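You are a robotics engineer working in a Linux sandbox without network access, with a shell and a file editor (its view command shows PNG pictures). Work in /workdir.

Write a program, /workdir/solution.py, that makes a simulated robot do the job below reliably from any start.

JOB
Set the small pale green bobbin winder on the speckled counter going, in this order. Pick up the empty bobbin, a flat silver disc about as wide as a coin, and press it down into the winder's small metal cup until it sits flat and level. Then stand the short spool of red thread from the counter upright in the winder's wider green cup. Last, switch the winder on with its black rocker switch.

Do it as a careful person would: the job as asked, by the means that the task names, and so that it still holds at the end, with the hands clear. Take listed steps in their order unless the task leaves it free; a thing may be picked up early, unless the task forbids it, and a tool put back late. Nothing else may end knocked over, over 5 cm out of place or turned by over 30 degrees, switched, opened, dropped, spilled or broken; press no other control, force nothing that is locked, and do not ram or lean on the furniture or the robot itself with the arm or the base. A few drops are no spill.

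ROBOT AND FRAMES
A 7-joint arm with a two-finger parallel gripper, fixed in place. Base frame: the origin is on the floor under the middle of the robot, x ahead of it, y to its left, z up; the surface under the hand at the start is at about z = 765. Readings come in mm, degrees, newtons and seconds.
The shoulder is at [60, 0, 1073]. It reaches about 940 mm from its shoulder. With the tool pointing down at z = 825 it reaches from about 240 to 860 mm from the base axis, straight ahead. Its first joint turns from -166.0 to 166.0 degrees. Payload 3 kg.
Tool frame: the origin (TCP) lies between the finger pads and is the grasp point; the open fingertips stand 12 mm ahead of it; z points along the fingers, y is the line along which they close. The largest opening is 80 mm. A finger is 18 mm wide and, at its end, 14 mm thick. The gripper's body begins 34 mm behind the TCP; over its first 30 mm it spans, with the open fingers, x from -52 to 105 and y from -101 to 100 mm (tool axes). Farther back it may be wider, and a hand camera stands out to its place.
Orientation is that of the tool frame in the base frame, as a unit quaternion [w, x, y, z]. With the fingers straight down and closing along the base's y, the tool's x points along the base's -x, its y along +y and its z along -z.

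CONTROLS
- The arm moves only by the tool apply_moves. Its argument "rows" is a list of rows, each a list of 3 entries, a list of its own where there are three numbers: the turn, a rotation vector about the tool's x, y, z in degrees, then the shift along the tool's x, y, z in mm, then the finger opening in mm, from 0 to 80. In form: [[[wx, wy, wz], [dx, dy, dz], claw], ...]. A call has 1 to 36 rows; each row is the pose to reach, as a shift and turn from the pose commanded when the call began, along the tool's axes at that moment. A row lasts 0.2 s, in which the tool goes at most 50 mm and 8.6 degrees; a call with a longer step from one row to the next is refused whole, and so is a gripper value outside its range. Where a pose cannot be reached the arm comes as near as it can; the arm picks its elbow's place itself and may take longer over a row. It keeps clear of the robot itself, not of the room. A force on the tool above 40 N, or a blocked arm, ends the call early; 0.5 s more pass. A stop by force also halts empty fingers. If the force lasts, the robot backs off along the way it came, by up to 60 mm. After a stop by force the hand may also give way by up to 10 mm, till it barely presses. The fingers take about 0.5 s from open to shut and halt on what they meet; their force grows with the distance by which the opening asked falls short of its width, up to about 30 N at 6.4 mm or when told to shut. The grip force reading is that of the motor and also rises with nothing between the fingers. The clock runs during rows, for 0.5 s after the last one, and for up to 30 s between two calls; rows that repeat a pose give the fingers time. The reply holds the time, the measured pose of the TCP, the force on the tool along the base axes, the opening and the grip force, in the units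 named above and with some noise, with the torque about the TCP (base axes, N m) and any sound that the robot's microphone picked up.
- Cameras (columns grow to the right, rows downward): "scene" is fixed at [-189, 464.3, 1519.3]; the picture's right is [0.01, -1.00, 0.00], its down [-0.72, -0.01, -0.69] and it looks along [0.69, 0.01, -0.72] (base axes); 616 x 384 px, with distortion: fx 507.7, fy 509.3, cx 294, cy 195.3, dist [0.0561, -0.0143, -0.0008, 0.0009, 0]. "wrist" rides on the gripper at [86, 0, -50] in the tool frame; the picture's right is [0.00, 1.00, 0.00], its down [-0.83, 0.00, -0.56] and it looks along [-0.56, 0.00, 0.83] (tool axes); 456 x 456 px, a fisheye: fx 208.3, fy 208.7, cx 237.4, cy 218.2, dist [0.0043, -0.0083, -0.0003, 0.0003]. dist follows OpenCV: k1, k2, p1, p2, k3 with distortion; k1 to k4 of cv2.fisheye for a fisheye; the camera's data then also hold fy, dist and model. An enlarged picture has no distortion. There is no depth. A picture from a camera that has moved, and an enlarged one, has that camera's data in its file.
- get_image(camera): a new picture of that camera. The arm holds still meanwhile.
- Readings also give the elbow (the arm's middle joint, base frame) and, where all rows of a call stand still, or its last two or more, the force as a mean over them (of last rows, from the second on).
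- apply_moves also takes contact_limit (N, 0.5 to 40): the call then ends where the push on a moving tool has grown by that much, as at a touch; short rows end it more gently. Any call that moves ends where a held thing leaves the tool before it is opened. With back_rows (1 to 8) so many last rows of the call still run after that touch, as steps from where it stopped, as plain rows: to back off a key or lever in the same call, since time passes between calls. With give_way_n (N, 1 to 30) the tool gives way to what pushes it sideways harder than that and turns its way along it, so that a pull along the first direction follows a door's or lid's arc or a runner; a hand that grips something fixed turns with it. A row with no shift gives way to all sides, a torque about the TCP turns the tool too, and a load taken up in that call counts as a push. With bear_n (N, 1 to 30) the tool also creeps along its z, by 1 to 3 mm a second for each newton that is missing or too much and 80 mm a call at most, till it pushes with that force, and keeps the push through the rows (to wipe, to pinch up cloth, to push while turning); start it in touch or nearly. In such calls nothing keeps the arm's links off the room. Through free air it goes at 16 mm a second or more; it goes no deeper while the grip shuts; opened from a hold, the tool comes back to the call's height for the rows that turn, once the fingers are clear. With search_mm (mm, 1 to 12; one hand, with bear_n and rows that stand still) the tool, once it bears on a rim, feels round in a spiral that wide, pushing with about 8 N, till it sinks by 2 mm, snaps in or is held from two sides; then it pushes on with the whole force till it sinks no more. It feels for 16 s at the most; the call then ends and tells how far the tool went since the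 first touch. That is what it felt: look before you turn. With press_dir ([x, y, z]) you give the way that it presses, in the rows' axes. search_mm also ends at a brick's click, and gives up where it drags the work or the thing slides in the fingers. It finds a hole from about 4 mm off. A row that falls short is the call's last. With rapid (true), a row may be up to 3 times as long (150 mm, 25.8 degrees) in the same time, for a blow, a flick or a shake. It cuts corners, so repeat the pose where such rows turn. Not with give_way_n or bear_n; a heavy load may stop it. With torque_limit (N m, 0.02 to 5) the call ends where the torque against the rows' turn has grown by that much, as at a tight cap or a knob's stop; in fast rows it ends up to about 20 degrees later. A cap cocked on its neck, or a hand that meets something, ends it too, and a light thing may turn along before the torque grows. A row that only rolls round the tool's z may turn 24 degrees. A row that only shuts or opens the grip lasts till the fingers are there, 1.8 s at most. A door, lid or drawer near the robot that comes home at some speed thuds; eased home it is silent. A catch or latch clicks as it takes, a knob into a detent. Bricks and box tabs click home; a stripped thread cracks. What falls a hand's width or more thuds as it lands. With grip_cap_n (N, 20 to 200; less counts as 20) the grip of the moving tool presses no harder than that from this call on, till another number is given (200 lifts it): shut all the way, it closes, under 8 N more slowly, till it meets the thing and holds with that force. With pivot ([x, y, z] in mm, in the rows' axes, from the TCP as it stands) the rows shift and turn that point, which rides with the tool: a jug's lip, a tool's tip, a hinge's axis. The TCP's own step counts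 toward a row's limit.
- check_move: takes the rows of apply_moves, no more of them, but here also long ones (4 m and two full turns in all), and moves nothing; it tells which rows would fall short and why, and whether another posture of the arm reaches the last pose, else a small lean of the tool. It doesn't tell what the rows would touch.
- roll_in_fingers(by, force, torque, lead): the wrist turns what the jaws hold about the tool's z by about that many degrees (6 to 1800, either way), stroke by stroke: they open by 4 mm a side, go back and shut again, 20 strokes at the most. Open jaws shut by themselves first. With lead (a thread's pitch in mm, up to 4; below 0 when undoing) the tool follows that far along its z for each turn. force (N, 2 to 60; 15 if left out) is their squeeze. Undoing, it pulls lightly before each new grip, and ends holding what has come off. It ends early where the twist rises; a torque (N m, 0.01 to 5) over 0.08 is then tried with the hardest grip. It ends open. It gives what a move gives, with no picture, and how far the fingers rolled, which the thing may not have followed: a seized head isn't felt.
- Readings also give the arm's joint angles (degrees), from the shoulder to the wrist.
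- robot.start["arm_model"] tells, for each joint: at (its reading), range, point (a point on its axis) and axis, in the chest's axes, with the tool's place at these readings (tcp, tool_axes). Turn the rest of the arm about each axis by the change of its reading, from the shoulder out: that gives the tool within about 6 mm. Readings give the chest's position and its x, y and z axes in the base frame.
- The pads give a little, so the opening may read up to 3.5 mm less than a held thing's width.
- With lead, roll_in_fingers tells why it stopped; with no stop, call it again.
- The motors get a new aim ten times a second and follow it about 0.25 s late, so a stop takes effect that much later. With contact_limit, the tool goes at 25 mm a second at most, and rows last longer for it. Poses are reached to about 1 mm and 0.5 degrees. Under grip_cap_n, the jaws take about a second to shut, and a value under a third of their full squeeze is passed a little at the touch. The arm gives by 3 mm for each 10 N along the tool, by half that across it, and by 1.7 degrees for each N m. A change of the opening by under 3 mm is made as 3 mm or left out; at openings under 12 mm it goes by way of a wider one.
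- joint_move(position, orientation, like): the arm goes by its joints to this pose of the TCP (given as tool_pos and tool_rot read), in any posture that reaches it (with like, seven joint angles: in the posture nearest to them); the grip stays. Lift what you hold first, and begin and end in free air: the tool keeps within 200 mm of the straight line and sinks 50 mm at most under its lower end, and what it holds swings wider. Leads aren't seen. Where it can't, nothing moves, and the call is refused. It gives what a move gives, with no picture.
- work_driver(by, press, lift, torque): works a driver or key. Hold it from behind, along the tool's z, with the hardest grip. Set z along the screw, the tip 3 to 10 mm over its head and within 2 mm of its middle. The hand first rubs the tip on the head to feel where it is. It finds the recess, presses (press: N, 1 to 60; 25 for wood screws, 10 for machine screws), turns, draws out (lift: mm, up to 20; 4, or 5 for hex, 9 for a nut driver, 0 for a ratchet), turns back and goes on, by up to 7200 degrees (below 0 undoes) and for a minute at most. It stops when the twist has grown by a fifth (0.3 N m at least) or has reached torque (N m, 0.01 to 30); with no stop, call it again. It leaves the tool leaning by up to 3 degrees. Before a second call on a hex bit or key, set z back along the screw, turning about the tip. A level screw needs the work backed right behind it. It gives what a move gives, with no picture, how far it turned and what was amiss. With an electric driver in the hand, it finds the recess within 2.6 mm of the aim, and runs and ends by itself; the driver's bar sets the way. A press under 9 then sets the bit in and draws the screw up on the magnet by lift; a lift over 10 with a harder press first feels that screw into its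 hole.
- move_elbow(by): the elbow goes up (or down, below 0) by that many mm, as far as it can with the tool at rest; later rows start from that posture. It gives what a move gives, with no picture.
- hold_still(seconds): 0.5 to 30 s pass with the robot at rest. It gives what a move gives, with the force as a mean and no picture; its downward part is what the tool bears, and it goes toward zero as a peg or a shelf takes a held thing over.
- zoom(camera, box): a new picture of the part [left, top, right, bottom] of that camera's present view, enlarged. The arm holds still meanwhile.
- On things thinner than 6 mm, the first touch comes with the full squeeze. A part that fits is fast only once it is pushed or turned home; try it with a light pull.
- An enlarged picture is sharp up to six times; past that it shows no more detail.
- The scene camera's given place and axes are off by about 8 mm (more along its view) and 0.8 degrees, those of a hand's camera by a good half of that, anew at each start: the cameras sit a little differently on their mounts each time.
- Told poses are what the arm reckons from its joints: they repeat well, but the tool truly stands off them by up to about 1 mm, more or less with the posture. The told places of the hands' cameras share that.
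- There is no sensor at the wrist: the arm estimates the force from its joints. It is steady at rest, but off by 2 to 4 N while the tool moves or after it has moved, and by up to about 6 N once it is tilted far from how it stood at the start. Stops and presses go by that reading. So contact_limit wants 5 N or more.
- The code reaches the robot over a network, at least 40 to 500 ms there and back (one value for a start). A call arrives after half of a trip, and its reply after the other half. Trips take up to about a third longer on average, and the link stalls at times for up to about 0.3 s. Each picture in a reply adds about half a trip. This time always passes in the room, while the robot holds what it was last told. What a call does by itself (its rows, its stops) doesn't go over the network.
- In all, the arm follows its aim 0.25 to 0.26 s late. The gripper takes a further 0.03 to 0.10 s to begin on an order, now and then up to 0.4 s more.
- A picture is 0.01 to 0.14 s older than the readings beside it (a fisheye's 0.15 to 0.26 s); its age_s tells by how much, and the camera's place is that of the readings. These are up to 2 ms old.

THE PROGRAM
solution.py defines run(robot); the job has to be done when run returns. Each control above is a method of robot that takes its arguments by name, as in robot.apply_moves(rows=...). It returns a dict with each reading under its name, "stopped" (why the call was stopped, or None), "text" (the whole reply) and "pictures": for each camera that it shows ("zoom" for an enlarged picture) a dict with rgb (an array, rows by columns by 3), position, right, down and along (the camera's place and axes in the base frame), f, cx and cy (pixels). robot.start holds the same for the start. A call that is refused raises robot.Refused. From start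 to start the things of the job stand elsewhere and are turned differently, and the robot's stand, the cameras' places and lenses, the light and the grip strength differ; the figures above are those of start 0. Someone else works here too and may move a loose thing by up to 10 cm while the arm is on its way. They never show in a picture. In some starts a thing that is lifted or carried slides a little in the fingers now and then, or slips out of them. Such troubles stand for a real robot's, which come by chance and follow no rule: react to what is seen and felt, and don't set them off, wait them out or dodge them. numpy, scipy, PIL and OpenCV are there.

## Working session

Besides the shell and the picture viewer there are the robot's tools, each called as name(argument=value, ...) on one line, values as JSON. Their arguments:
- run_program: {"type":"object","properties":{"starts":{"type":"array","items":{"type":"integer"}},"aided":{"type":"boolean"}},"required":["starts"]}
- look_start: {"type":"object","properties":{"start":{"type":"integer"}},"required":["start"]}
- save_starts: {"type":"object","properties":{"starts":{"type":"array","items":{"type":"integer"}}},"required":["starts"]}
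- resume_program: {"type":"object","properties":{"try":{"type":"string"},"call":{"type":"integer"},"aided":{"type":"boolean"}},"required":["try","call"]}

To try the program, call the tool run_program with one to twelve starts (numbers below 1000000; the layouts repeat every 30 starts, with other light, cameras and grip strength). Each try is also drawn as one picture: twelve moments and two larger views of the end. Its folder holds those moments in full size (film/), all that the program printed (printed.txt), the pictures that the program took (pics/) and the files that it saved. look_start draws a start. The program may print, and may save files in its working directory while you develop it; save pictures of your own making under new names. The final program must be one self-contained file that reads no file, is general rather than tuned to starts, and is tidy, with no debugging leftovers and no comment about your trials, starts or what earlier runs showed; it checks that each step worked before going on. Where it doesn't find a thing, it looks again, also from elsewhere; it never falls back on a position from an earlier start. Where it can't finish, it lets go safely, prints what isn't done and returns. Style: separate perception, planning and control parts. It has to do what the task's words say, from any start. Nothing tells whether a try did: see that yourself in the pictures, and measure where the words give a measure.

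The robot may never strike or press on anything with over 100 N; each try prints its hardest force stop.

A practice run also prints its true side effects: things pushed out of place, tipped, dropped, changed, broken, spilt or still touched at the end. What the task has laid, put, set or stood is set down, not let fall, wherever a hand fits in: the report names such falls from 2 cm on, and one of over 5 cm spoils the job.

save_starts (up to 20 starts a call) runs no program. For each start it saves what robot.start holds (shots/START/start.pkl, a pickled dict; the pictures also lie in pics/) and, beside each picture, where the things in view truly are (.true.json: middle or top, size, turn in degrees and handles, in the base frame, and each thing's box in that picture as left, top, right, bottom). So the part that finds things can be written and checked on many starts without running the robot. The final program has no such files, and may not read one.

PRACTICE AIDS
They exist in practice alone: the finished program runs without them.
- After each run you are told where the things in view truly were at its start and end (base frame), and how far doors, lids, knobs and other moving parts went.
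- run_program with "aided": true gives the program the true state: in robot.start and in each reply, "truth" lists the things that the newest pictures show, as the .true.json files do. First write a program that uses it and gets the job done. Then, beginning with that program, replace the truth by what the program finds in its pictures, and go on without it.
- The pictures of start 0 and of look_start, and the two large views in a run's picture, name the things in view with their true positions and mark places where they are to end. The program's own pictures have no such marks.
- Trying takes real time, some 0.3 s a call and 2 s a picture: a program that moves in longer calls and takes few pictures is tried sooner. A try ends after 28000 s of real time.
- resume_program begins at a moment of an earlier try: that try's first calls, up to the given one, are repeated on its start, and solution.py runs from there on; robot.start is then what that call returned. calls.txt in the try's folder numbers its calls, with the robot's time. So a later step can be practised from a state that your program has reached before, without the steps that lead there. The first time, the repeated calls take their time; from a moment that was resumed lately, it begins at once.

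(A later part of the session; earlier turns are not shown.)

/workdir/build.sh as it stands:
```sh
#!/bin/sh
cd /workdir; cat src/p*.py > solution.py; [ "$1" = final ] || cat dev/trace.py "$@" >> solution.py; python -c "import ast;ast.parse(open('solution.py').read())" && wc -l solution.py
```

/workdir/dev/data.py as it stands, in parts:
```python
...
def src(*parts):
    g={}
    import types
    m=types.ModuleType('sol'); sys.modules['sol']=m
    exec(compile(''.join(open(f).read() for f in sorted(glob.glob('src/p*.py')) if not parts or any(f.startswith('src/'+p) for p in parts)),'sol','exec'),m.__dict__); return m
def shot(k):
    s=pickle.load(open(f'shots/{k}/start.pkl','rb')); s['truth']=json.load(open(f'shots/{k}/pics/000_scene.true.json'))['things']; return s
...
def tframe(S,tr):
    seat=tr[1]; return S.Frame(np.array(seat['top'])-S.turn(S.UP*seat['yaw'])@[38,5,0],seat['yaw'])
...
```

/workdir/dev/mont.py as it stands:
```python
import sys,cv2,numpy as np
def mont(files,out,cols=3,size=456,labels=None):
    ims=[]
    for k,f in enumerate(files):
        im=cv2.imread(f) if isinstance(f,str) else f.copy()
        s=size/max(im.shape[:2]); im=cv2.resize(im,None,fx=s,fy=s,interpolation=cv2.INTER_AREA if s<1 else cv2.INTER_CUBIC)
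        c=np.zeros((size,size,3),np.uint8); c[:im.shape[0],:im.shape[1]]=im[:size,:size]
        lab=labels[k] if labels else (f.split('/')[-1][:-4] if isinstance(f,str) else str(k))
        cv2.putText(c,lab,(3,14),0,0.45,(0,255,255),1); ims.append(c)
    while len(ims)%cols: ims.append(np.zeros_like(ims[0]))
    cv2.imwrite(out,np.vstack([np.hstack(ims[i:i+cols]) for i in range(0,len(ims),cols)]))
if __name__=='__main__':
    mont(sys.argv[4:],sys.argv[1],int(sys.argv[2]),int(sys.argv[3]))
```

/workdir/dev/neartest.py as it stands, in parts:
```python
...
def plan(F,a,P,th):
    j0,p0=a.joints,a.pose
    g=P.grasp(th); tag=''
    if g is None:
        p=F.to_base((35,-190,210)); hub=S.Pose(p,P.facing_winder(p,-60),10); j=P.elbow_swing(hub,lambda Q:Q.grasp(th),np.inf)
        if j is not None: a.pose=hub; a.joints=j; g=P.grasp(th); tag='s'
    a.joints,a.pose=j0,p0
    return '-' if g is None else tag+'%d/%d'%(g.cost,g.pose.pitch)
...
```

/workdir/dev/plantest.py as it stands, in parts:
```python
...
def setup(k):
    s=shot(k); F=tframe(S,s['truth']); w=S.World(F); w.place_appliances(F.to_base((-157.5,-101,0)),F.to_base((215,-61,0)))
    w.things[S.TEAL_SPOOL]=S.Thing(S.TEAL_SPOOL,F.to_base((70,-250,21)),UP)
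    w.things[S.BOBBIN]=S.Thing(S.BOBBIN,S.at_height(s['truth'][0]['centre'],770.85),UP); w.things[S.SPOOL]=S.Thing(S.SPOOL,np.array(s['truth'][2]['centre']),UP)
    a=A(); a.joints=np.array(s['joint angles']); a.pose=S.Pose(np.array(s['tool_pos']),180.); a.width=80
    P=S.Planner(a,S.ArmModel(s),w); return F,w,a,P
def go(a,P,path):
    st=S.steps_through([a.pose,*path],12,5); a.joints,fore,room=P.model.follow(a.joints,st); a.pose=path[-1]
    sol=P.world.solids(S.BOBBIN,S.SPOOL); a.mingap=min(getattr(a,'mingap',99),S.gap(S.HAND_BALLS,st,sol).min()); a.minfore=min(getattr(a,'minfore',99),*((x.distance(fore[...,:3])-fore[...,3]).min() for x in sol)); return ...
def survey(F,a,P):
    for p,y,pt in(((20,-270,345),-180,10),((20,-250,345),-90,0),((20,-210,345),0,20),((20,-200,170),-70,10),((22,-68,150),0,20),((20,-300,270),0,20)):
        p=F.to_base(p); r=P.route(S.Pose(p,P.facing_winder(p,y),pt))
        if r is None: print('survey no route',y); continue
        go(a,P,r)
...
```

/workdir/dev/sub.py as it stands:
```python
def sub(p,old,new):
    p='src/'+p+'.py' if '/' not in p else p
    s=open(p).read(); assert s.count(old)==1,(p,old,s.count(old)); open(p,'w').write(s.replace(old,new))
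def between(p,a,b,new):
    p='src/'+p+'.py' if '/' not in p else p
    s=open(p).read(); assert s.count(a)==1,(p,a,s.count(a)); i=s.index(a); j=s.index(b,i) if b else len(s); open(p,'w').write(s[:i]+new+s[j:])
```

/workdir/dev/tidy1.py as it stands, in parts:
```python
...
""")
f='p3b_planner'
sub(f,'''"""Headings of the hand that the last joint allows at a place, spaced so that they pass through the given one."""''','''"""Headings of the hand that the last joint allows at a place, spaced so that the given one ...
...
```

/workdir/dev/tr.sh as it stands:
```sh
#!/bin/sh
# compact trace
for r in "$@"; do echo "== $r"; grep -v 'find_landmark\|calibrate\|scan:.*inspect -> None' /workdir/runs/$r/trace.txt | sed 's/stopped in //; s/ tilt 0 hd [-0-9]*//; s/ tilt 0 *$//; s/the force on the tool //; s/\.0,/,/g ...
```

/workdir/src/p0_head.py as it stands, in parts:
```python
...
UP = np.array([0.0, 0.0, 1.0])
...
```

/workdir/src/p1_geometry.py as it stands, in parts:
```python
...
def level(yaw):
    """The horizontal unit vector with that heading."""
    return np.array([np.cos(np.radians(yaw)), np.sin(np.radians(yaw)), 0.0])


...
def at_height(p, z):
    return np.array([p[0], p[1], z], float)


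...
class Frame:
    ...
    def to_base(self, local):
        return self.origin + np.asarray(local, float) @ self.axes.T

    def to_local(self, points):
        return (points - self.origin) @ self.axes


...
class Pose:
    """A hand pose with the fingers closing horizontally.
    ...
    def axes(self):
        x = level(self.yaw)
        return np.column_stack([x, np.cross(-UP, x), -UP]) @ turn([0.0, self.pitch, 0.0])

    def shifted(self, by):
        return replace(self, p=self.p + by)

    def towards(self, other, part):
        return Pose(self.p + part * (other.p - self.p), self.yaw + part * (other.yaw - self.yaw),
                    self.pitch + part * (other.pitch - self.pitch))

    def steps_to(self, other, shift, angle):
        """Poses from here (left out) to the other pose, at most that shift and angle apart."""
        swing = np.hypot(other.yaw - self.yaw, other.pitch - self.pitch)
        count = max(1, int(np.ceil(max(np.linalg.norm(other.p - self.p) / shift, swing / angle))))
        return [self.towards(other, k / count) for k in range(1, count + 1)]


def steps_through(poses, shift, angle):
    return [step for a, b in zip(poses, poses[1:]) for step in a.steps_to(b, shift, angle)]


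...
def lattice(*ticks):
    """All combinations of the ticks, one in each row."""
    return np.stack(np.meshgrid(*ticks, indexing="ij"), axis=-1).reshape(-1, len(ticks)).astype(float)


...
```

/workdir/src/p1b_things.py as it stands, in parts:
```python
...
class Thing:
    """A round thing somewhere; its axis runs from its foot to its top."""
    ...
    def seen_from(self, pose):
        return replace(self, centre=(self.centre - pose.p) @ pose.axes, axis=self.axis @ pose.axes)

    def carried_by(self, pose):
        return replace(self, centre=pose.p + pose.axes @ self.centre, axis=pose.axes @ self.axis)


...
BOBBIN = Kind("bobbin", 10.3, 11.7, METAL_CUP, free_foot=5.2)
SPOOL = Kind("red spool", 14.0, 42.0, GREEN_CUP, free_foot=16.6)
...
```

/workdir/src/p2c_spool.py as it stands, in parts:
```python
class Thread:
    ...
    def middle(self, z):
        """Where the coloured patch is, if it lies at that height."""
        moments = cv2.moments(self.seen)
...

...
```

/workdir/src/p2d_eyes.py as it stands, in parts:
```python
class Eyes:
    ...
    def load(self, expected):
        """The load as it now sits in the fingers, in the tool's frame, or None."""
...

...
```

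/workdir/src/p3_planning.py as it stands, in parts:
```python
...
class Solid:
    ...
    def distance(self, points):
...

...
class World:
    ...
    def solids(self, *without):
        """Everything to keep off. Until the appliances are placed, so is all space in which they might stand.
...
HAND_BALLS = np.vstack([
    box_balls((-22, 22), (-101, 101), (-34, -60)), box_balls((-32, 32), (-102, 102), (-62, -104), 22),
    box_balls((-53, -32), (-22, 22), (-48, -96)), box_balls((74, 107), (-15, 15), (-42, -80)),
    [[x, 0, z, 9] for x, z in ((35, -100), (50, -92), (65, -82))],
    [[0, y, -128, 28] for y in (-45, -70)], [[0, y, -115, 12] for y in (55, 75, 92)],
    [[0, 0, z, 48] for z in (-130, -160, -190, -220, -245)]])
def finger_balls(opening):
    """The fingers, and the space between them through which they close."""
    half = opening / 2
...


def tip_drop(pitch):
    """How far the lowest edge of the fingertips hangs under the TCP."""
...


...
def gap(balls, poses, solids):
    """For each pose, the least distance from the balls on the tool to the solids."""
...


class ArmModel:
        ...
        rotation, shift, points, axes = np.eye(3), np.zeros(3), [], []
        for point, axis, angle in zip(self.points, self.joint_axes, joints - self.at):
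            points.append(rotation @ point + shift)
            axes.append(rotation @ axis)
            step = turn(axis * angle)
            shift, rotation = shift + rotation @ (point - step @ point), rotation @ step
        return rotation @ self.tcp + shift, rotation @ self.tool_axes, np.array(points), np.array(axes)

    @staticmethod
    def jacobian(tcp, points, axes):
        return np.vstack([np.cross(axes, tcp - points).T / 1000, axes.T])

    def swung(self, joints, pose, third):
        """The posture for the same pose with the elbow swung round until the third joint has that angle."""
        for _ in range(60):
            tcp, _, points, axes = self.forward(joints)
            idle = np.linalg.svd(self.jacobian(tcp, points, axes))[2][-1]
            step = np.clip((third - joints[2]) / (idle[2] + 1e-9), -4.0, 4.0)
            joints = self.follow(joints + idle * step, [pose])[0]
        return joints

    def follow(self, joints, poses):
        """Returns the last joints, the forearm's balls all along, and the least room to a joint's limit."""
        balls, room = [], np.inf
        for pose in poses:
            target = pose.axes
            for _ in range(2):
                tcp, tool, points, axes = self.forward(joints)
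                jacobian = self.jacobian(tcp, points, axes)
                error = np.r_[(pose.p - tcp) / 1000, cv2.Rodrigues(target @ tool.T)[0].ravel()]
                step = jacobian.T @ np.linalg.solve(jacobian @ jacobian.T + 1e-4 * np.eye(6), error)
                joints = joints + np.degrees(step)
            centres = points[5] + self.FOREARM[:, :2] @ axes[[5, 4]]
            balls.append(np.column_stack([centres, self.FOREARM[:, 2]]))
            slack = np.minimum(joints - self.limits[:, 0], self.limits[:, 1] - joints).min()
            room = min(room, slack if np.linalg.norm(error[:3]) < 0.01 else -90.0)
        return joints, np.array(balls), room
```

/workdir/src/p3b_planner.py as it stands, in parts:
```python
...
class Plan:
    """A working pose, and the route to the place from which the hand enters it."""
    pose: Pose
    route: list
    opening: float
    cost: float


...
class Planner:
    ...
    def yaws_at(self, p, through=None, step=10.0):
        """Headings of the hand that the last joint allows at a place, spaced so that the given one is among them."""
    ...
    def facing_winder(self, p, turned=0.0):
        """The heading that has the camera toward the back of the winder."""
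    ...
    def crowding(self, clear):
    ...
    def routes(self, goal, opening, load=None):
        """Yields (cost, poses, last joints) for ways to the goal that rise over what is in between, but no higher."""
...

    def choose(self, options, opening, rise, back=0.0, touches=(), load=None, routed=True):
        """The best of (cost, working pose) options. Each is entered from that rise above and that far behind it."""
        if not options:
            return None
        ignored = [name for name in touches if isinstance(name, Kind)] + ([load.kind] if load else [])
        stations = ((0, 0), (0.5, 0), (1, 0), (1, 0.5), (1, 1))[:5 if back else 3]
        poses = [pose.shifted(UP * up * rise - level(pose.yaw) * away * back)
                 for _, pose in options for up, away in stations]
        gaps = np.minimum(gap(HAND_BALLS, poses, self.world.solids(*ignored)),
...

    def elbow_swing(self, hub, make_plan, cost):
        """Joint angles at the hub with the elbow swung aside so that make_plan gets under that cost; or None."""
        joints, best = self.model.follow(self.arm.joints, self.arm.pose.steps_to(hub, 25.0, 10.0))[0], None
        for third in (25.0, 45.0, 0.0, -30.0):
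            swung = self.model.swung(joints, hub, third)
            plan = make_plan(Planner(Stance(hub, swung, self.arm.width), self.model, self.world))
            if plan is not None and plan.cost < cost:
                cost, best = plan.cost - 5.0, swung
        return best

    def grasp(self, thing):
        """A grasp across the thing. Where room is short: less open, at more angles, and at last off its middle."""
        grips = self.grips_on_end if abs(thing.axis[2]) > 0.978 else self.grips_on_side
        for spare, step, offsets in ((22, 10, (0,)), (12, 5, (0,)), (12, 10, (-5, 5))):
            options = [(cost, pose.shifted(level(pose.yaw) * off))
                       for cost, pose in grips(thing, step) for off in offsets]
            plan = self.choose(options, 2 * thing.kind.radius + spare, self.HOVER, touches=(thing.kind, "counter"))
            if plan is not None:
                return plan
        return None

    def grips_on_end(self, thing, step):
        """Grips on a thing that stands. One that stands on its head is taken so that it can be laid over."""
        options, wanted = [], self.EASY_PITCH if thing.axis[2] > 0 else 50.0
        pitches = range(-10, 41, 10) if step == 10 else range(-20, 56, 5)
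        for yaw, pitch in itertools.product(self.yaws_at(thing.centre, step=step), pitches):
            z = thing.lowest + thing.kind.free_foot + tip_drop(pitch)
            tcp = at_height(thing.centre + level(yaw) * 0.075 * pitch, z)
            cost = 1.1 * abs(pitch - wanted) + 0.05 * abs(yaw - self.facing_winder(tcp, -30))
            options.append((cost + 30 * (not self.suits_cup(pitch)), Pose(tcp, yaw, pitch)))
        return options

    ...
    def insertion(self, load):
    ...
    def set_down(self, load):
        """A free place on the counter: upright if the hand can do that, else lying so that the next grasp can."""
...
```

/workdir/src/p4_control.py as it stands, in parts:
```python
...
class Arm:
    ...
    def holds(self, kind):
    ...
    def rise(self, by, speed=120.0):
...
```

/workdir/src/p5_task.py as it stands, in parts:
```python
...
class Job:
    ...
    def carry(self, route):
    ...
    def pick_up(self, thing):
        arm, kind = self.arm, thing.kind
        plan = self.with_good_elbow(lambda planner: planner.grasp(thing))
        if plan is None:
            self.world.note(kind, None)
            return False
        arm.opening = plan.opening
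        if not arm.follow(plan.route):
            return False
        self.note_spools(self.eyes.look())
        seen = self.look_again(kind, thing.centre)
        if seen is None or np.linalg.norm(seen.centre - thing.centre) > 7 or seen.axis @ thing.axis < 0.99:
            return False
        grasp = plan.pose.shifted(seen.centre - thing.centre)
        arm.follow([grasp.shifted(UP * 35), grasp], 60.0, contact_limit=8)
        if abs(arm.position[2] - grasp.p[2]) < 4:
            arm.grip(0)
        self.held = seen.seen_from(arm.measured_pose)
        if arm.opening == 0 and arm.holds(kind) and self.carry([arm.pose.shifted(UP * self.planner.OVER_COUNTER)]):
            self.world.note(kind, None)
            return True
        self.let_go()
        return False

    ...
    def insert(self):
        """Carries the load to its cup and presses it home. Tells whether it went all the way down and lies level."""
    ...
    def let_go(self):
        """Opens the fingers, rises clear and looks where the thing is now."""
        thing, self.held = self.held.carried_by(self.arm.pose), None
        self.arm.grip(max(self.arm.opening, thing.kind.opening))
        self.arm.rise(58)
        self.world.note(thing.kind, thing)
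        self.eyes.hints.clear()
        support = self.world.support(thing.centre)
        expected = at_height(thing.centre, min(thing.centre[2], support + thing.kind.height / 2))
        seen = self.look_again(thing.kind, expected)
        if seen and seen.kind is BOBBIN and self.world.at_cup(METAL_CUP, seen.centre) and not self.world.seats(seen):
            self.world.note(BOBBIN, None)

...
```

```bash
cd /workdir && cat > dev/t150.py <<'EOF'
import sys; sys.path.insert(0,'dev')
from plantest import *
F,w,a,P=setup(0); survey(F,a,P)
print('winder',F.origin,F.yaw,'shoulder in W',F.to_local(P.model.shoulder))
th=S.Thing(S.SPOOL,np.array([239.,665,786]),UP); print(F.to_local(th.centre))
w.things[S.SPOOL]=th; w.things[S.BOBBIN]=S.Thing(S.BOBBIN,F.to_base((38,5,52)),UP)
t=time.time(); g=P.grasp(th); print(g and (g.pose.yaw-F.yaw,g.pose.pitch,g.cost),time.time()-t)
# hand gap table
print('pitch',list(range(-45,76,10)))
for yaw in P.yaws_at(th.centre):
    row='%5d'%(yaw-F.yaw)
    for pitch in range(-45,76,10):
        z=th.lowest+S.SPOOL.free_foot+S.tip_drop(pitch); pose=S.Pose(S.at_height(th.centre,z),yaw,pitch)
        poses=[pose,pose.shifted(UP*26),pose.shifted(UP*52)]
        g=np.minimum(S.gap(S.HAND_BALLS,poses,w.solids(S.SPOOL)),S.gap(S.finger_balls(40),poses,w.solids(S.SPOOL,'counter'))+4)
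        s=''
        if g[0]>=4:
            j=P.model.follow(a.joints,a.pose.steps_to(pose,40,15))[0]; e,fore,room=P.model.follow(j,[pose]*2)
            s='/%d/%d'%(min((x.distance(fore[...,:3])-fore[...,3]).min() for x in w.solids()),room)
        row+='%15s'%('%d,%d'%(g[0],g.min())+s)
    print(row)
EOF
python dev/t150.py; python - <<'EOF'
import sys; sys.path.insert(0,'/workdir/dev')
from data import *
S=src('p0','p1')
B=[];Sp=[]
for d in glob.glob('shots/*'):
    s=shot(int(d.split('/')[1])); F=tframe(S,s['truth'])
    B.append(F.to_local(np.array(s['truth'][0]['centre']))[:2]); Sp.append(F.to_local(np.array(s['truth'][2]['centre']))[:2])
print(np.unique(np.round(B),axis=0).astype(int).tolist()); print(np.unique(np.round(Sp),axis=0).astype(int).tolist())
EOF
```

```text
winder [418. 657. 765.] -45.0 shoulder in W [ 212. -718.  308.]
[-132. -121.   21.]
None 3.23260235786438
pitch [-45, -35, -25, -15, -5, 5, 15, 25, 35, 45, 55, 65, 75]
  190        -78,-78        -81,-81        -80,-80        -65,-65        -54,-54        -45,-45        -45,-45        -40,-40        -25,-25         -8,-12    6,-12/68/39          -6,-6        -18,-18
  200        -67,-67        -68,-68        -71,-71        -65,-65        -53,-53        -33,-33        -34,-34        -34,-34        -25,-25         -8,-11     9,-9/70/37            1,0        -14,-14
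  210        -72,-72        -64,-64        -60,-60        -62,-62        -51,-51        -25,-25        -25,-25        -24,-24        -22,-22         -7,-12          -4,-9          -3,-3        -30,-30
  220        -76,-76        -70,-70        -61,-61        -56,-56        -49,-49        -32,-32        -25,-25        -20,-20        -16,-16        -13,-13        -14,-14        -10,-10        -30,-30
  230        -61,-64        -66,-66        -73,-73        -63,-63        -50,-50        -39,-39        -34,-34        -30,-30        -25,-25        -23,-23        -23,-23        -23,-23        -36,-36
  240        -65,-65        -63,-64        -64,-64        -66,-66        -64,-64        -56,-56        -46,-46        -39,-39        -34,-34        -34,-34        -32,-32        -36,-36        -36,-36
  250        -61,-61        -60,-60        -61,-61        -61,-61        -62,-62        -61,-61        -61,-61        -55,-55        -48,-48        -42,-42        -36,-36        -36,-36        -36,-36
  260        -55,-55        -59,-59        -60,-60        -59,-59        -64,-64        -61,-61        -59,-59        -61,-61        -59,-59        -58,-58        -52,-52        -46,-46        -40,-40
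  270        -37,-37        -44,-44        -51,-51        -60,-60        -62,-62        -64,-64        -64,-64        -62,-62        -62,-62        -62,-62        -61,-61        -61,-61        -57,-57
  280        -34,-34        -30,-30        -36,-36        -43,-43        -54,-54        -65,-65        -67,-67        -64,-64        -64,-65        -65,-65        -64,-64        -61,-63        -61,-64
  290        -29,-29        -27,-27        -26,-26        -32,-32        -43,-43        -50,-50        -65,-65        -72,-72        -66,-66        -59,-64        -61,-64        -61,-65        -60,-64
  300        -23,-23        -20,-20        -21,-21        -20,-20        -28,-29        -44,-44        -59,-59        -62,-62        -70,-70        -72,-72        -63,-65        -65,-65        -63,-64
  310        -14,-14        -17,-17        -15,-15        -16,-16        -26,-27        -47,-47        -56,-61        -61,-61        -62,-62        -72,-72        -72,-72        -76,-76        -70,-70
  320        -14,-14        -10,-10          -8,-8        -10,-10        -24,-26        -49,-49        -56,-60        -73,-73        -73,-73        -73,-73        -76,-76        -72,-72        -70,-72
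  330        -14,-14          -1,-1          -4,-4          -8,-8        -23,-25        -51,-51        -63,-63        -86,-86        -86,-86        -86,-86        -79,-79        -73,-73        -70,-70
  340        -14,-14            0,0          -2,-2          -4,-6        -22,-24        -53,-53        -65,-65        -95,-95        -95,-95        -94,-94        -96,-96        -92,-92        -89,-89
  350        -14,-14      4,4/43/47      8,0/47/52          -2,-6        -21,-24        -54,-54        -65,-65        -99,-99      -113,-113      -113,-113      -112,-112      -112,-112      -110,-111
  360        -14,-14      4,4/33/49     12,0/39/51           1,-6        -21,-23        -54,-54        -65,-65        -94,-94        -94,-94        -94,-94        -94,-94        -94,-94        -94,-94
  370        -14,-14      4,4/25/48      8,0/29/50          -2,-6        -21,-24        -54,-54        -65,-65        -80,-80        -81,-81        -84,-84        -86,-86        -88,-88        -89,-90
  380        -14,-14            0,0          -2,-2          -4,-6        -22,-24        -53,-53        -65,-65        -71,-71        -72,-72        -85,-85        -82,-82        -86,-86        -89,-89
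  390        -14,-14          -6,-6          -8,-8        -14,-14        -23,-28        -51,-51        -62,-62        -70,-70        -86,-86        -89,-89        -82,-82        -76,-76        -72,-72
  400        -15,-15        -16,-16        -20,-20        -25,-25        -32,-35        -49,-49        -58,-58        -74,-74        -80,-80        -69,-69        -65,-65        -64,-64        -65,-65
  410        -23,-23        -25,-25        -30,-30        -34,-34        -39,-40        -50,-50        -63,-63        -76,-76        -64,-64        -61,-64        -64,-64        -64,-65        -60,-65
  420        -34,-34        -34,-34        -39,-39        -46,-46        -56,-56        -64,-64        -65,-65        -64,-64        -63,-64        -65,-65        -64,-64        -63,-63        -61,-64
  430        -42,-42        -48,-48        -55,-55        -61,-61        -61,-61        -62,-62        -65,-65        -61,-61        -60,-60        -61,-61        -60,-60        -60,-60        -55,-55
  440        -58,-58        -59,-59        -61,-61        -59,-59        -60,-60        -60,-60        -59,-59        -60,-60        -59,-59        -55,-55        -48,-48        -42,-42        -36,-36
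  450        -62,-62        -62,-62        -62,-62        -62,-62        -62,-62        -62,-62        -60,-60        -51,-51        -44,-44        -37,-37        -34,-34        -36,-36        -36,-36
  460        -65,-65        -64,-65        -66,-66        -65,-65        -65,-65        -54,-54        -43,-43        -36,-36        -30,-30        -34,-34        -32,-32        -36,-36        -32,-32
  470        -59,-64        -67,-67        -72,-72        -65,-65        -57,-57        -43,-43        -32,-32        -26,-26        -27,-27        -29,-29        -29,-29        -34,-34        -30,-30
  480        -69,-69        -84,-84        -75,-75        -65,-65        -48,-48        -29,-29        -20,-20        -21,-21        -20,-20        -23,-23        -25,-25        -23,-23        -26,-26
  490        -88,-88        -85,-85        -70,-70        -56,-61        -47,-47        -26,-27        -26,-26        -22,-22        -17,-17        -14,-14        -17,-17        -15,-15        -15,-15
  500        -86,-86        -73,-73        -73,-73        -56,-60        -49,-49        -38,-38        -38,-38        -30,-30        -18,-18         -8,-12          -5,-9          -6,-6        -10,-10
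  510        -86,-86        -86,-86        -86,-86        -63,-63        -51,-51        -48,-48        -47,-47        -36,-36        -22,-22         -7,-12         -1,-10            2,0        -10,-10
[[-228, -349], [-220, -403], [-193, -408], [-193, -346], [-155, -380], [-132, -303], [-120, -352], [-119, -353], [-114, -404], [-97, -392], [-93, -211], [-86, -206], [-85, -207], [-83, -239], [-82, -240], [-80, -72], [-79, -334], [-68, -94], [-59, -187], [-15, -228], [-14, -227], [-10, -77], [-9, -77], [-2, -337], [33, -150], [34, -151], [46, -94], [71, -347], [80, -396], [80, -395], [80, -181], [111, -363], [136, -95], [155, -287], [160, -291], [181, -358], [192, -401]]
[[-158, -338], [-149, -360], [-133, -182], [-132, -183], [-123, -230], [-43, -122], [-34, -233], [-31, -98], [-26, -385], [-21, -342], [-17, -179], [-16, -180], [-3, -91], [-2, -333], [7, -389], [20, -409], [20, -377], [25, -359], [54, -197], [90, -105], [98, -382], [99, -381], [105, -198], [106, -197], [138, -64], [160, -106], [167, -385], [179, -379], [194, -399], [194, -374], [213, -373], [252, -369], [286, -370], [287, -371]]
```

```bash
cd /workdir && cat > dev/moved.py <<'EOF'
import sys; sys.path.insert(0,'dev')
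from data import *
import re
S=src('p0','p1')
seen=set(); n=0
for d in sorted(glob.glob('runs/*')):
    fs=sorted(glob.glob(d+'/log*.pkl'))
    if not fs: continue
    k=int(d.split('start')[-1])
    try: L=[x for f in fs for x in pickle.load(open(f,'rb'))]
    except Exception as e: continue
    if 'truth' not in L[0][2] or len(L)<40: continue
    F=tframe(S,L[0][2]['truth']); 
    if k in seen: continue
    seen.add(k)
    last={}
    for i,(nm,kw,r,t) in enumerate(L):
        tr=r.get('truth') or []
        for j,x in enumerate(tr[:3]):
            key='b' if x['name']=='empty bobbin' else 's' if x['name']=='thread spool' and j and tr[j-1]['name'].endswith('seat') else None
            if not key: continue
            p=F.to_local(np.array(x['centre']))
            if key in last and last[key] is not None:
                q=last[key]
                if abs(p[2]-q[2])>2: last[key]=None; continue
                if np.linalg.norm(p-q)>12: print(d[5:],key,q[:2].round(),'->',p[:2].round(),'dist %.0f'%np.linalg.norm(p-q),'t %.0f'%r.get('time_s',0),t[-30:])
            if last.get(key,0) is not None: last[key]=p
print(len(seen))
EOF
python dev/moved.py
```

```text
Traceback (most recent call last):
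  File "/workdir/dev/moved.py", line 12, in <module>
    if 'truth' not in L[0][2] or len(L)<40: continue
                      ~~~~^^^
IndexError: tuple index out of range
```

```bash
cd /workdir && cat > dev/handmap2.py <<'EOF'
import sys; sys.path.insert(0,'dev')
from plantest import *
F,w,a,P=setup(4); del w.things[S.BOBBIN],w.things[S.SPOOL]
kind=S.BOBBIN if sys.argv[1]=='b' else S.SPOOL
balls=S.HAND_BALLS[::2]; fb=S.finger_balls(2*kind.radius+12)[::2]
yaws=F.yaw+np.arange(0,360,10.)
sol=w.solids(); sol2=w.solids('counter')
def best(c,pitches,axial,offs=(0,),feet=None):
    b=-99
    for foot in feet or (kind.free_foot,):
      for pitch in pitches:
        for off in offs:
            ps=[S.Pose(c+UP*(foot-kind.height/2+S.tip_drop(pitch))+S.level(yaw)*(off+0.075*pitch),yaw,pitch) for yaw in yaws]
            g=np.minimum(S.gap(balls,ps,sol),S.gap(fb,ps,sol2)+4)
            ps=[p for p,x in zip(ps,g) if x>=4]
            if not ps: continue
            qs=[p.shifted(52*(-p.axes[:,2] if axial else UP)) for p in ps]
            if np.minimum(S.gap(balls,qs,sol),S.gap(fb,qs,sol2)+4).max()>=4: return True
    return False
xs=list(range(-200,-60,8))+list(range(-60,130,24))+list(range(130,230,8))
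for y in range(100,-300,-20):
    row=''
    for x in xs:
        c=F.to_base((x,y,kind.height/2))
        if min(s.distance(c) for s in sol2)<kind.radius: row+='##'; continue
        row+=' .' if best(c,(20,0,40,10,30,-10,-20,55,50),False,(0,-5,5)) else ' a' if best(c,(-20,-25,-15,-30,-35,45,50,55,60,65,40,30,0),True,(0,-5,5)) else ' h' if kind is S.SPOOL and best(c,(-20,-25,-30,-35,-40,-45,45,55,65,75),True,(0,-8,8),(24,30)) else ' X'
    print('%4d'%y,row,flush=True)
print(xs)
EOF
(python dev/handmap2.py b > /tmp/mb.txt &  python dev/handmap2.py s > /tmp/ms.txt; wait); cat /tmp/mb.txt /tmp/ms.txt
```

```text
 100  X X X X . . . . . . . . . . . . . . . . X## . . . . . . . . . . . . . . X####
  80  X X X X X X . . . . . . . . . . . . . .#### . . . . . . . . . . . . . . X####
  60  X X X . . . . . . . . . . . . . . . . .#### . . . . . . . . . . . . . . .####
  40 ############ . . . . . . . . . .################ . . . . . . . . . . . . .####
  20 ############ . . . . X . . . . .################ . . . . . . . . . . . . X####
   0 ############ . . . . X . . . . .################ . . . . . . . . . .##########
 -20 ############ X X X X X X . . . .################ . . . . . . . . .############
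 -40 ############ X X X X X X X . . .################ . . . . . . . . .############
 -60 ############ X X a a . . . . . . . . . . . . . . . . . . . . . . .############
 -80 ############ X X a a . . . . . . . . . . . . . . . . . . . . . . .############
-100 ############ X X a a . . . . . . . . . . . . . . . . . . . . . . .############
-120 ############ X X a a . . . . . . . . . . . . . . . . . . . . . . .############
-140 ############ X X a . . . . . . . . . . . . . . . . . . . . . . . . .##########
-160 ############ X X a . . . . . . . . . . . . . . . . . . . . . . . . . . . X####
-180 ############ X a . . . . . . . . . . . . . . . . . . . . . . . . . . . . .####
-200 ############ . . . . . . . . . . . . . . . . . . . . . . . . . . . . . . .####
-220 ############ . . . . . . . . . . . . . . . . . . . . . . . . . . . . . . .####
-240  . . . . . . . . . . . . . . . . . . . . . . .#### . . . . . . . . . . . .####
-260  . . . . . . . . . . . . . . . . . . . . . . .#### . . . . . . . . . . . .####
-280  . . . . . . . . . . . . . . . . . . . . . . . . . . . . . . . . . . . . .####
[-200, -192, -184, -176, -168, -160, -152, -144, -136, -128, -120, -112, -104, -96, -88, -80, -72, -64, -60, -36, -12, 12, 36, 60, 84, 108, 130, 138, 146, 154, 162, 170, 178, 186, 194, 202, 210, 218, 226]
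 100  X X X X . . . . . . . . . . . . . . . .#### . . . . . . . . . . . . . . h####
  80  . . . . . . . . . . . . . . . . . . . .#### . . . . . . . . . . . . . . X####
  60  . . . . . . . . . . . . . . . . . . . .#### . . . . . . . . . . . . . . .####
  40 ############## . . . . . . . . .################ . . . . . . . . . . . . h####
  20 ############## . . . . . . . . .################ . . . . . . . . . . . . X####
   0 ############## . . . . . . . . .################ . . . . . . . . .############
 -20 ############## . . . . . . . . .################ . . . . . . . . .############
 -40 ############## X h h a . . . . .################ . . . . . . . . .############
 -60 ############## a a a a . . . . . . . . . . . . . . . . . . . . . .############
 -80 ############## a a a . . . . . . . . . . . . . . . . . . . . . . .############
-100 ############## a a a . . . . . . . . . . . . . . . . . . . . . . .############
-120 ############## a a a . . . . . . . . . . . . . . . . . . . . . . .############
-140 ############## a a a . . . . . . . . . . . . . . . . . . . . . . .############
-160 ############## a . . . . . . . . . . . . . . . . . . . . . . . . . . . . h####
-180 ############## . . . . . . . . . . . . . . . . . . . . . . . . . . . . . h####
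-200 ############## . . . . . . . . . . . . . . . . . . . . . . . . . . . . . .####
-220 ############## . . . . . . . . . . . . . . . . . . . . . . . . . . . . . .####
-240  . . . . . . . . . . . . . . . . . . . . . . .#### . . . . . . . . . . . .####
-260  . . . . . . . . . . . . . . . . . . . . . . .#### . . . . . . . . . . . .####
-280  . . . . . . . . . . . . . . . . . . . . . . . . . . . . . . . . . . . . .####
[-200, -192, -184, -176, -168, -160, -152, -144, -136, -128, -120, -112, -104, -96, -88, -80, -72, -64, -60, -36, -12, 12, 36, 60, 84, 108, 130, 138, 146, 154, 162, 170, 178, 186, 194, 202, 210, 218, 226]
```

```bash
cd /workdir && sed -i "s/    if 'truth' not in L\[0\]\[2\] or len(L)<40: continue/    if len(L)<40 or len(L[0])<4 or 'truth' not in L[0][2]: continue/" dev/moved.py && python dev/moved.py
```

```text
007_start3 s [-158. -338.] -> [-199. -297.] dist 58 t 60 bobbin_set
007_start3 s [-199. -297.] -> [-208. -289.] dist 12 t 0 spool_hover_full
007_start6 b [  -2. -337.] -> [ -43. -286.] dist 65 t 25 winder
007_start6 b [ -43. -286.] -> [ -55. -271.] dist 19 t 0 bobbin_hover_full
007_start8 s [-31. -98.] -> [  26. -113.] dist 59 t 57 bobbin_set
007_start8 s [  26. -113.] -> [  48. -119.] dist 23 t 0 spool_hover_full
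011_start100 b [-193. -408.] -> [-250. -375.] dist 66 t 34 /load:bobbin/pick_up
015_start108 b [136. -95.] -> [ 154. -145.] dist 53 t 34 /load:bobbin/pick_up
022_start22 b [ -79. -334.] -> [ -17. -316.] dist 64 t 33 /pick_up
023_start23 s [  98. -382.] -> [ 101. -308.] dist 74 t 56 /pick_up
023_start24 b [-220. -403.] -> [-276. -382.] dist 60 t 48 /load:bobbin/pick_up
025_start120 b [ -9. -77.] -> [-61. -91.] dist 54 t 34 /load:bobbin/pick_up
025_start123 b [-114. -404.] -> [-168. -401.] dist 54 t 31 /load:bobbin/pick_up
025_start124 s [ 194. -374.] -> [ 170. -300.] dist 78 t 76 /load:spool/pick_up
032_start128 b [ 192. -401.] -> [ 249. -399.] dist 57 t 48 /load:bobbin/pick_up
032_start128 b [ 249. -399.] -> [ 262. -399.] dist 13 t 0 /load:bobbin/pick_up
035_start129 b [ 46. -94.] -> [-10. -77.] dist 59 t 34 /load:bobbin/pick_up
036_start134 b [ 160. -291.] -> [ 189. -339.] dist 57 t 31 /load:bobbin/pick_up
036_start139 b [ -59. -187.] -> [ -58. -136.] dist 50 t 41 /load:bobbin/pick_up
49
```

```bash
cd /workdir && cat > dev/ed2.py <<'EOF'
import sys; sys.path.insert(0,'dev')
from sub import *
f='p3b_planner'
sub(f,'''    """A working pose, and the route to the place from which the hand enters it."""
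    pose: Pose
    route: list
    opening: float
    cost: float
''','''    """A working pose, the direction from which the hand enters it, and the route to where that begins."""
    pose: Pose
    way_out: np.ndarray
    route: list
    opening: float
    cost: float
''')
between(f,'    def choose(self','    def elbow_swing','''    @staticmethod
    def way_out(pose, slanting):
        return -pose.axes[:, 2] if slanting else UP

    def retreat(self, by):
        """The pose that far straight up or, where something hangs over the hand, back along the fingers."""
        pose, solids = self.arm.pose, self.world.solids(BOBBIN, SPOOL)
        ends = [pose.shifted(by * self.way_out(pose, slanting)) for slanting in (False, True)]
        return max(ends, key=lambda end: min(self.SAFE_GAP, gap(HAND_BALLS, [pose.towards(end, 0.5), end], solids).min()))

    def choose(self, options, opening, rise, back=0.0, slanting=False, touches=(), load=None, routed=True):
        """The best of (cost, working pose) options. Each is entered from that rise above and that far behind it.

        Where it is slanting, the rise runs along the fingers.
        """
        ignored = [name for name in touches if isinstance(name, Kind)] + ([load.kind] if load else [])

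        def station(pose, up, away):
            return pose.shifted(self.way_out(pose, slanting) * up * rise - level(pose.yaw) * away * back)

        gaps = np.full(len(options), np.inf)
        for up, away in ((0, 0), (0.5, 0), (1, 0), (1, 0.5), (1, 1))[:5 if back else 3]:
            free = np.flatnonzero(gaps >= self.LEAST_GAP)
            if not len(free):
                return None
            poses = [station(options[k][1], up, away) for k in free]
            gaps[free] = np.min([gaps[free], gap(HAND_BALLS, poses, self.world.solids(*ignored)),
                                 gap(finger_balls(opening), poses, self.world.solids(*ignored, *touches)) + 4.0], axis=0)
        queue = [(cost + self.crowding(clear), k, 0, None) for k, ((cost, _), clear) in enumerate(zip(options, gaps))
                 if clear >= self.LEAST_GAP]
        heapq.heapify(queue)
        routings = 0
        while queue:
            cost, k, stage, route = heapq.heappop(queue)
            pose = options[k][1]
            way_in = [station(pose, 1, 1), station(pose, 1, 0), pose]
            if stage == (2 if routed else 1):
                return Plan(pose, self.way_out(pose, slanting), route, opening, cost + 10)
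            if stage == 0:
                near = self.model.follow(self.arm.joints, self.arm.pose.steps_to(way_in[0], 60.0, 20.0))[0]
                found = [(0.0, None, near)]
            else:
                routings += 1
                found = self.routes(way_in[0], opening, load) if routings <= 12 else []
            for effort, route, joints in sorted(found, key=lambda way: way[0]):
                strain = self.strain(joints, steps_through(way_in, 25.0, 10.0), gaps[k])[0]
                if strain is not None:
                    heapq.heappush(queue, (options[k][0] + strain + 0.2 * effort - 10 * stage, k, stage + 1, route))
                    break
        return None

''')
between(f,'    def grasp(self','    def grips_on_end','''    def grasp(self, thing):
        """A grasp across the thing. Where room is short: less open, from more sides, and at last off its middle."""
        kind, grips = thing.kind, self.grips_on_end if abs(thing.axis[2]) > 0.978 else self.grips_on_side
        higher = 0.15 * kind.height * abs(thing.axis[2])
        for spare, step, offsets, slants in ((22, 10, [(0, 0)], [False]), (12, 5, [(0, 0)], [False, True]),
                                             (12, 5, lattice((-5, 0, 5), (0, higher)), [False, True])):
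            options = [(cost + abs(aside) + 8 * (up > 0), pose.shifted(level(pose.yaw) * aside + UP * up))
                       for cost, pose in grips(thing, step) for aside, up in offsets]
            plans = [self.choose(options, 2 * kind.radius + spare, self.HOVER, slanting=slanting,
                                 touches=(kind, "counter")) for slanting in slants]
            if any(plans):
                return min(filter(None, plans), key=lambda plan: plan.cost)
        return None

''')
sub(f,"range(-20, 56, 5)","range(-35, 66, 5)")
f='p5_task'
sub(f,"arm.follow([grasp.shifted(UP * 35), grasp], 60.0, contact_limit=8)","arm.follow([grasp.shifted(plan.way_out * 35), grasp], 60.0, contact_limit=8)")
sub(f,"""        if arm.opening == 0 and arm.holds(kind) and self.carry([arm.pose.shifted(UP * self.planner.OVER_COUNTER)]):
""","""        lifted = arm.pose.shifted(plan.way_out * self.planner.OVER_COUNTER / plan.way_out[2])
        if arm.opening == 0 and arm.holds(kind) and self.carry([lifted]):
""")
sub(f,"        self.arm.rise(58)\n","        self.arm.follow([self.planner.retreat(58)], 120.0)\n")
EOF
python dev/ed2.py && ./build.sh && cat > dev/mc.py <<'EOF'
import sys; sys.path.insert(0,'dev')
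from plantest import *
import copy
def transfer(F,w,a,P,kind):
    out=[]
    for it in range(4):
        th=w.things[kind]; a.width=2*kind.radius+22; t=time.time(); g=P.grasp(th)
        if g is None or g.cost>=30:
            p=F.to_base((35,-190,210)); hub=S.Pose(p,P.facing_winder(p,-60),10); j=P.elbow_swing(hub,lambda Q:Q.grasp(th),g.cost-12 if g else np.inf)
            out.append('c%s'%(g and round(g.cost)))
            if j is not None:
                go(a,P,P.route(hub)); a.joints=j; g=P.grasp(th); out.append('SWING%d c%s'%(j[2],g and round(g.cost)))
        if not g: return out+['NOGRASP %.0fs'%(time.time()-t)]
        go(a,P,g.route+[g.pose]); load=th.seen_from(g.pose); a.width=2*kind.radius; go(a,P,[g.pose.shifted(g.way_out*20/g.way_out[2])])
        out.append('G%d/%d%s %.0fs'%(g.pose.yaw-F.yaw,g.pose.pitch,' slant'*int(g.way_out[2]<1),time.time()-t)); t=time.time()
        i=P.insertion(load)
        if i:
            go(a,P,i.route+[i.pose]); w.things[kind]=load.carried_by(i.pose); go(a,P,[P.retreat(55)])
            return out+['I%d'%(i.pose.yaw-F.yaw)]
        d=P.set_down(load)
        if not d: return out+['NODOWN']
        go(a,P,d.route+[d.pose]); th=load.carried_by(d.pose); go(a,P,[P.retreat(55)])
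        if th.tilt<30: th=S.Thing(kind,S.at_height(th.centre,765+kind.height/2),UP)
        w.things[kind]=th; out.append('D%d tilt%d'%(d.pose.pitch,th.tilt))
    return out+['LOOP']
def case(k,kind,xy):
    F,w,a,P=setup(k); survey(F,a,P); a.mingap=a.minfore=99
    if kind is S.SPOOL: w.things[S.BOBBIN]=S.Thing(S.BOBBIN,F.to_base((38,5,52)),UP)
    w.things[kind]=S.Thing(kind,F.to_base((*xy,kind.height/2)),UP)
    o=transfer(F,w,a,P,kind)
    print(k,kind.name,np.round(xy),*o,'GAP %.0f %.0f'%(a.mingap,a.minfore),flush=True)
if __name__=='__main__':
    part=int(sys.argv[1]); rng=np.random.default_rng(part)
    for k in range(part%2,30,2):
        for kind in(S.BOBBIN,S.SPOOL):
            F,w,a,P=setup(k); p0=F.to_local(w.things[kind].centre)[:2]; n=0
            for ang in rng.uniform(0,360)+np.arange(0,360,45):
                xy=p0+S.level(ang)[:2]*rng.uniform(50,95); c=F.to_base((*xy,5))
                if xy[1]<-412 or min(s.distance(c) for s in w.solids('counter',kind))<kind.radius+5: continue
                case(k,kind,xy)
EOF
python - <<'EOF'
import sys; sys.path.insert(0,'dev')
from mc import *
case(0,S.SPOOL,(-132,-121)); case(0,S.SPOOL,(-144,-100)); case(0,S.BOBBIN,(-136,-100)); case(0,S.BOBBIN,(-144,-100)); case(0,S.BOBBIN,(-125,-30))
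EOF
```

```text
1830 solution.py
0 red spool [-132 -121] c99 G360/-30 slant 11s D-25 tilt0 G480/20 1s I470 GAP 14 28
0 red spool [-144 -100] c136 G360/-35 slant 33s D-25 tilt0 G470/20 1s I470 GAP 5 6
0 bobbin [-136 -100] c121 G360/-25 slant 32s D-20 tilt0 G480/20 0s I450 GAP 6 15
0 bobbin [-144 -100] c143 G365/-30 slant 63s D-20 tilt0 G480/20 0s I450 GAP 5 5
0 bobbin [-125  -30] cNone NOGRASP 62s GAP 99 99
```

run_program(starts=[150], aided=true)

```text
start 150: the program ran to its end; ended at 178 s after 114 calls; force stops 0; side effects: none; picture: runs/038_start150/film.png
truly, at the start (base frame, mm): empty bobbin middle [356.0, 610.0, 771.0], turned -159.0 degrees; bobbin winder bobbin seat top [448.0, 634.0, 811.0], turned -45.0 degrees; thread spool middle [195.0, 621.0, 786.0], turned -74.0 degrees; bobbin winder spool holder top [400.0, 689.0, 808.0], turned -45.0 degrees; bobbin winder power switch middle [400.0, 640.0, 813.0], turned to -7.0 degrees (shut -7.0, open 7.0); sewing machine handwheel middle [236.0, 698.0, 985.0], turned to 0.0 degrees (shut 0.0, open 360.0); sewing machine stitch dial middle [131.0, 704.0, 915.0], turned to 0.0 degrees (shut 0.0, open 70.0); thread spool middle [156.0, 792.0, 1071.0], turned 45.0 degrees; thread spool middle [290.0, 431.0, 786.0], turned 45.0 degrees; sewing machine power switch middle [230.0, 704.0, 805.0], turned to -7.0 degrees (shut -7.0, open 7.0)
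truly, at the end (base frame, mm): empty bobbin middle [447.0, 634.0, 817.0], turned -26.0 degrees; bobbin winder bobbin seat top [448.0, 634.0, 811.0], turned 89.0 degrees; thread spool middle [401.0, 692.0, 829.0], turned -74.0 degrees; bobbin winder spool holder top [400.0, 689.0, 808.0], turned -45.0 degrees; bobbin winder power switch middle [399.0, 640.0, 813.0], turned to 7.0 degrees (shut -7.0, open 7.0); thread spool middle [290.0, 431.0, 786.0], turned 45.0 degrees; sewing machine handwheel middle [236.0, 698.0, 985.0], turned to 0.0 degrees (shut 0.0, open 360.0); sewing machine power switch middle [230.0, 704.0, 805.0], turned to -7.0 degrees (shut -7.0, open 7.0); bobbin winder spindle cup middle [448.0, 634.0, 811.0], turned to 3013.9 degrees (shut 0.0, open 360.0); bobbin winder middle [417.0, 658.0, 794.0], turned -45.0 degrees; sewing machine stitch dial middle [131.0, 704.0, 915.0], turned to 0.0 degrees (shut 0.0, open 70.0); laminator reverse button middle [527.0, 463.0, 858.0], slid to -0.0 (shut 0.0, open 3.0); thread spool middle [156.0, 792.0, 1071.0], turned 45.0 degrees; card in a laminating pouch middle [495.0, 240.0, 795.0], turned -45.0 degrees; sewing machine middle [94.0, 857.0, 915.0], turned -45.0 degrees; laminator middle [615.0, 361.0, 810.0], turned -45.0 degrees
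truly, parts that move: bobbin winder power switch turns from -7 (shut) to 7 (open) degrees: -7 at the start, -7 to 7 on the way, 7 at the end; sewing machine handwheel turns from 0 (shut) to 360 (open) degrees: 0 at the start, 0 to 0 on the way, 0 at the end; sewing machine stitch dial turns from 0 (shut) to 70 (open) degrees: 0 at the start, 0 to 0 on the way, 0 at the end; sewing machine power switch turns from -7 (shut) to 7 (open) degrees: -7 at the start, -7 to -7 on the way, -7 at the end; bobbin winder spindle cup turns from 0 (shut) to 360 (open) degrees: 0 at the start, 0 to 3013.9 on the way, 3013.9 at the end; laminator reverse button slides from 0 (shut) to 3 (open) mm: -0 at the start, -0 to -0 on the way, -0 at the end
Done: the bobbin and the spool are in their cups and the winder runs.
```

```bash
cd /workdir && r=$(ls runs | tail -1) && dev/tr.sh $r | tail -42; export OMP_NUM_THREADS=1 OPENBLAS_NUM_THREADS=1; (nohup python dev/mc.py 0 > /tmp/mc0.txt 2>&1 &) ; (nohup python dev/mc.py 1 > /tmp/mc1.txt 2>&1 &)
```

```text
 82.6 #62 pick_up.elbow_swing -> None (3s)
 88.8 #65 pick_up.inspect -> red spool [-128, -182.5, 21] tilt 9 hd 193 TRUE [-131.7, -183.1, 21]
 88.8 grasp -> plan [-130.2, -182.9, 29.6] cost 56 yaw 190 pitch 30 top 84
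 88.8 #65 pick_up.elbow_swing -> None 
 94.7 #68 pick_up.inspect -> red spool [-131, -183.2, 21] TRUE [-131.7, -183.1, 21]
 94.7 grasp -> plan [-134, -183.7, 31.6] cost 57 yaw 190 pitch 40 top 84
 94.7 #68 pick_up.elbow_swing -> None 
100.7 #71 pick_up.inspect -> red spool [-127.4, -182.1, 20.3] tilt 10 hd 192 TRUE [-131.7, -183.1, 21]
100.7 grasp -> plan [-129.7, -182.5, 28.8] cost 54 yaw 190 pitch 30 top 84
100.7 #71 pick_up.elbow_swing -> None 
106.2 #74 pick_up.inspect -> red spool [-131.5, -183, 21] TRUE [-131.7, -183.1, 21]
106.2 grasp -> plan [-134.4, -183.5, 31.6] cost 58 yaw 190 pitch 40 top 84
106.2 #74 pick_up.elbow_swing -> None 
111.7 #77 pick_up.inspect -> red spool [-127.4, -182.5, 20.3] tilt 10 hd 192 TRUE [-131.7, -183.1, 21]
111.7 grasp -> plan [-129.6, -182.9, 28.8] cost 53 yaw 190 pitch 30 top 84
111.7 #77 pick_up.elbow_swing -> None 
117.2 #80 pick_up.inspect -> red spool [-131, -183.2, 21] TRUE [-131.7, -183.1, 21]
117.2 grasp -> plan [-134, -183.7, 31.6] cost 57 yaw 190 pitch 40 top 84
117.2 #80 pick_up.elbow_swing -> None 
123.2 #83 pick_up.inspect -> red spool [-127.9, -182.4, 20.7] tilt 9 hd 193 TRUE [-131.7, -183.1, 21]
123.2 grasp -> plan [-130.1, -182.8, 29.3] cost 55 yaw 190 pitch 30 top 84
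123.2 #83 pick_up.elbow_swing -> None 
129.3 #86 pick_up.inspect -> red spool [-131.4, -183.1, 21] TRUE [-131.7, -183.1, 21]
129.3 grasp -> plan [-134.3, -183.7, 31.6] cost 57 yaw 190 pitch 40 top 84
129.3 #86 pick_up.elbow_swing -> None 
135.1 #89 pick_up.inspect -> red spool [-130, -183.8, 23.8] tilt 5 hd 159 TRUE [-131.7, -183.1, 21]
142.0 #93 insert.load -> load[-8.2, -1, 6.3] lean -1.5 at [-130.4, -184.8, 42.8] TRUE [-131, -183.8, 41]
142.0 #93 insert.insertion -> plan [-37.9, 11.2, 74.1] cost 49 yaw 190 pitch 41 top 105 
148.7 #95 insert.cup -> [-35.7, 9.9, 58] 
148.7 #96 insert.load -> load[-7.5, -1.1, 6.5] lean 1.0 at [24.5, 21.1, 95] TRUE [24.6, 22.7, 93] tilt 1 
151.0 #98 insert.load -> load[-7.6, -1, 6.8] lean 1.4 at [-35.9, 11.3, 94.5] TRUE [-35.5, 12.1, 93] tilt 1 
155.6 #100 stop: row 12: changed by as much as [-36.9, 12.3, 76] w 27.5 []
155.6 #100 touch dz 1.9 xy err [0.2 0.4] joints [58. 60. -4. 64. 50. 66. 66.]
156.9 #101 load:spool.insert -> True 
159.5 #104 let_go.inspect -> red spool [-35.6, 12.7, 64] TRUE [-36.2, 12.8, 64]
169.7 #107 look_into_cup:bobbin.inspect -> bobbin [37, 4.8, 51.9] TRUE [37.3, 5.7, 52]
169.7 #108 look_into_cup:spool.inspect -> red spool [-36.5, 12.3, 64] TRUE [-36.2, 12.8, 64]
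169.7 #108 .count_seated -> 2 
171.6 #109 switch_on.switch_press -> plan [-0.6, -28.7, 66.4] cost 0 yaw 450 pitch 20 top 150 
175.0 #111 stop: row 7: changed by as much as [-0.5, -29.1, 65.9] w 0.0 ['heard: click']
175.0 #111 touch dz 2.5 xy err [-0.2 -0.4] joints [ 48. 43. 15. 99. -39. 23. -134.]
178.0 #114 switch_on.lamp -> True 
```

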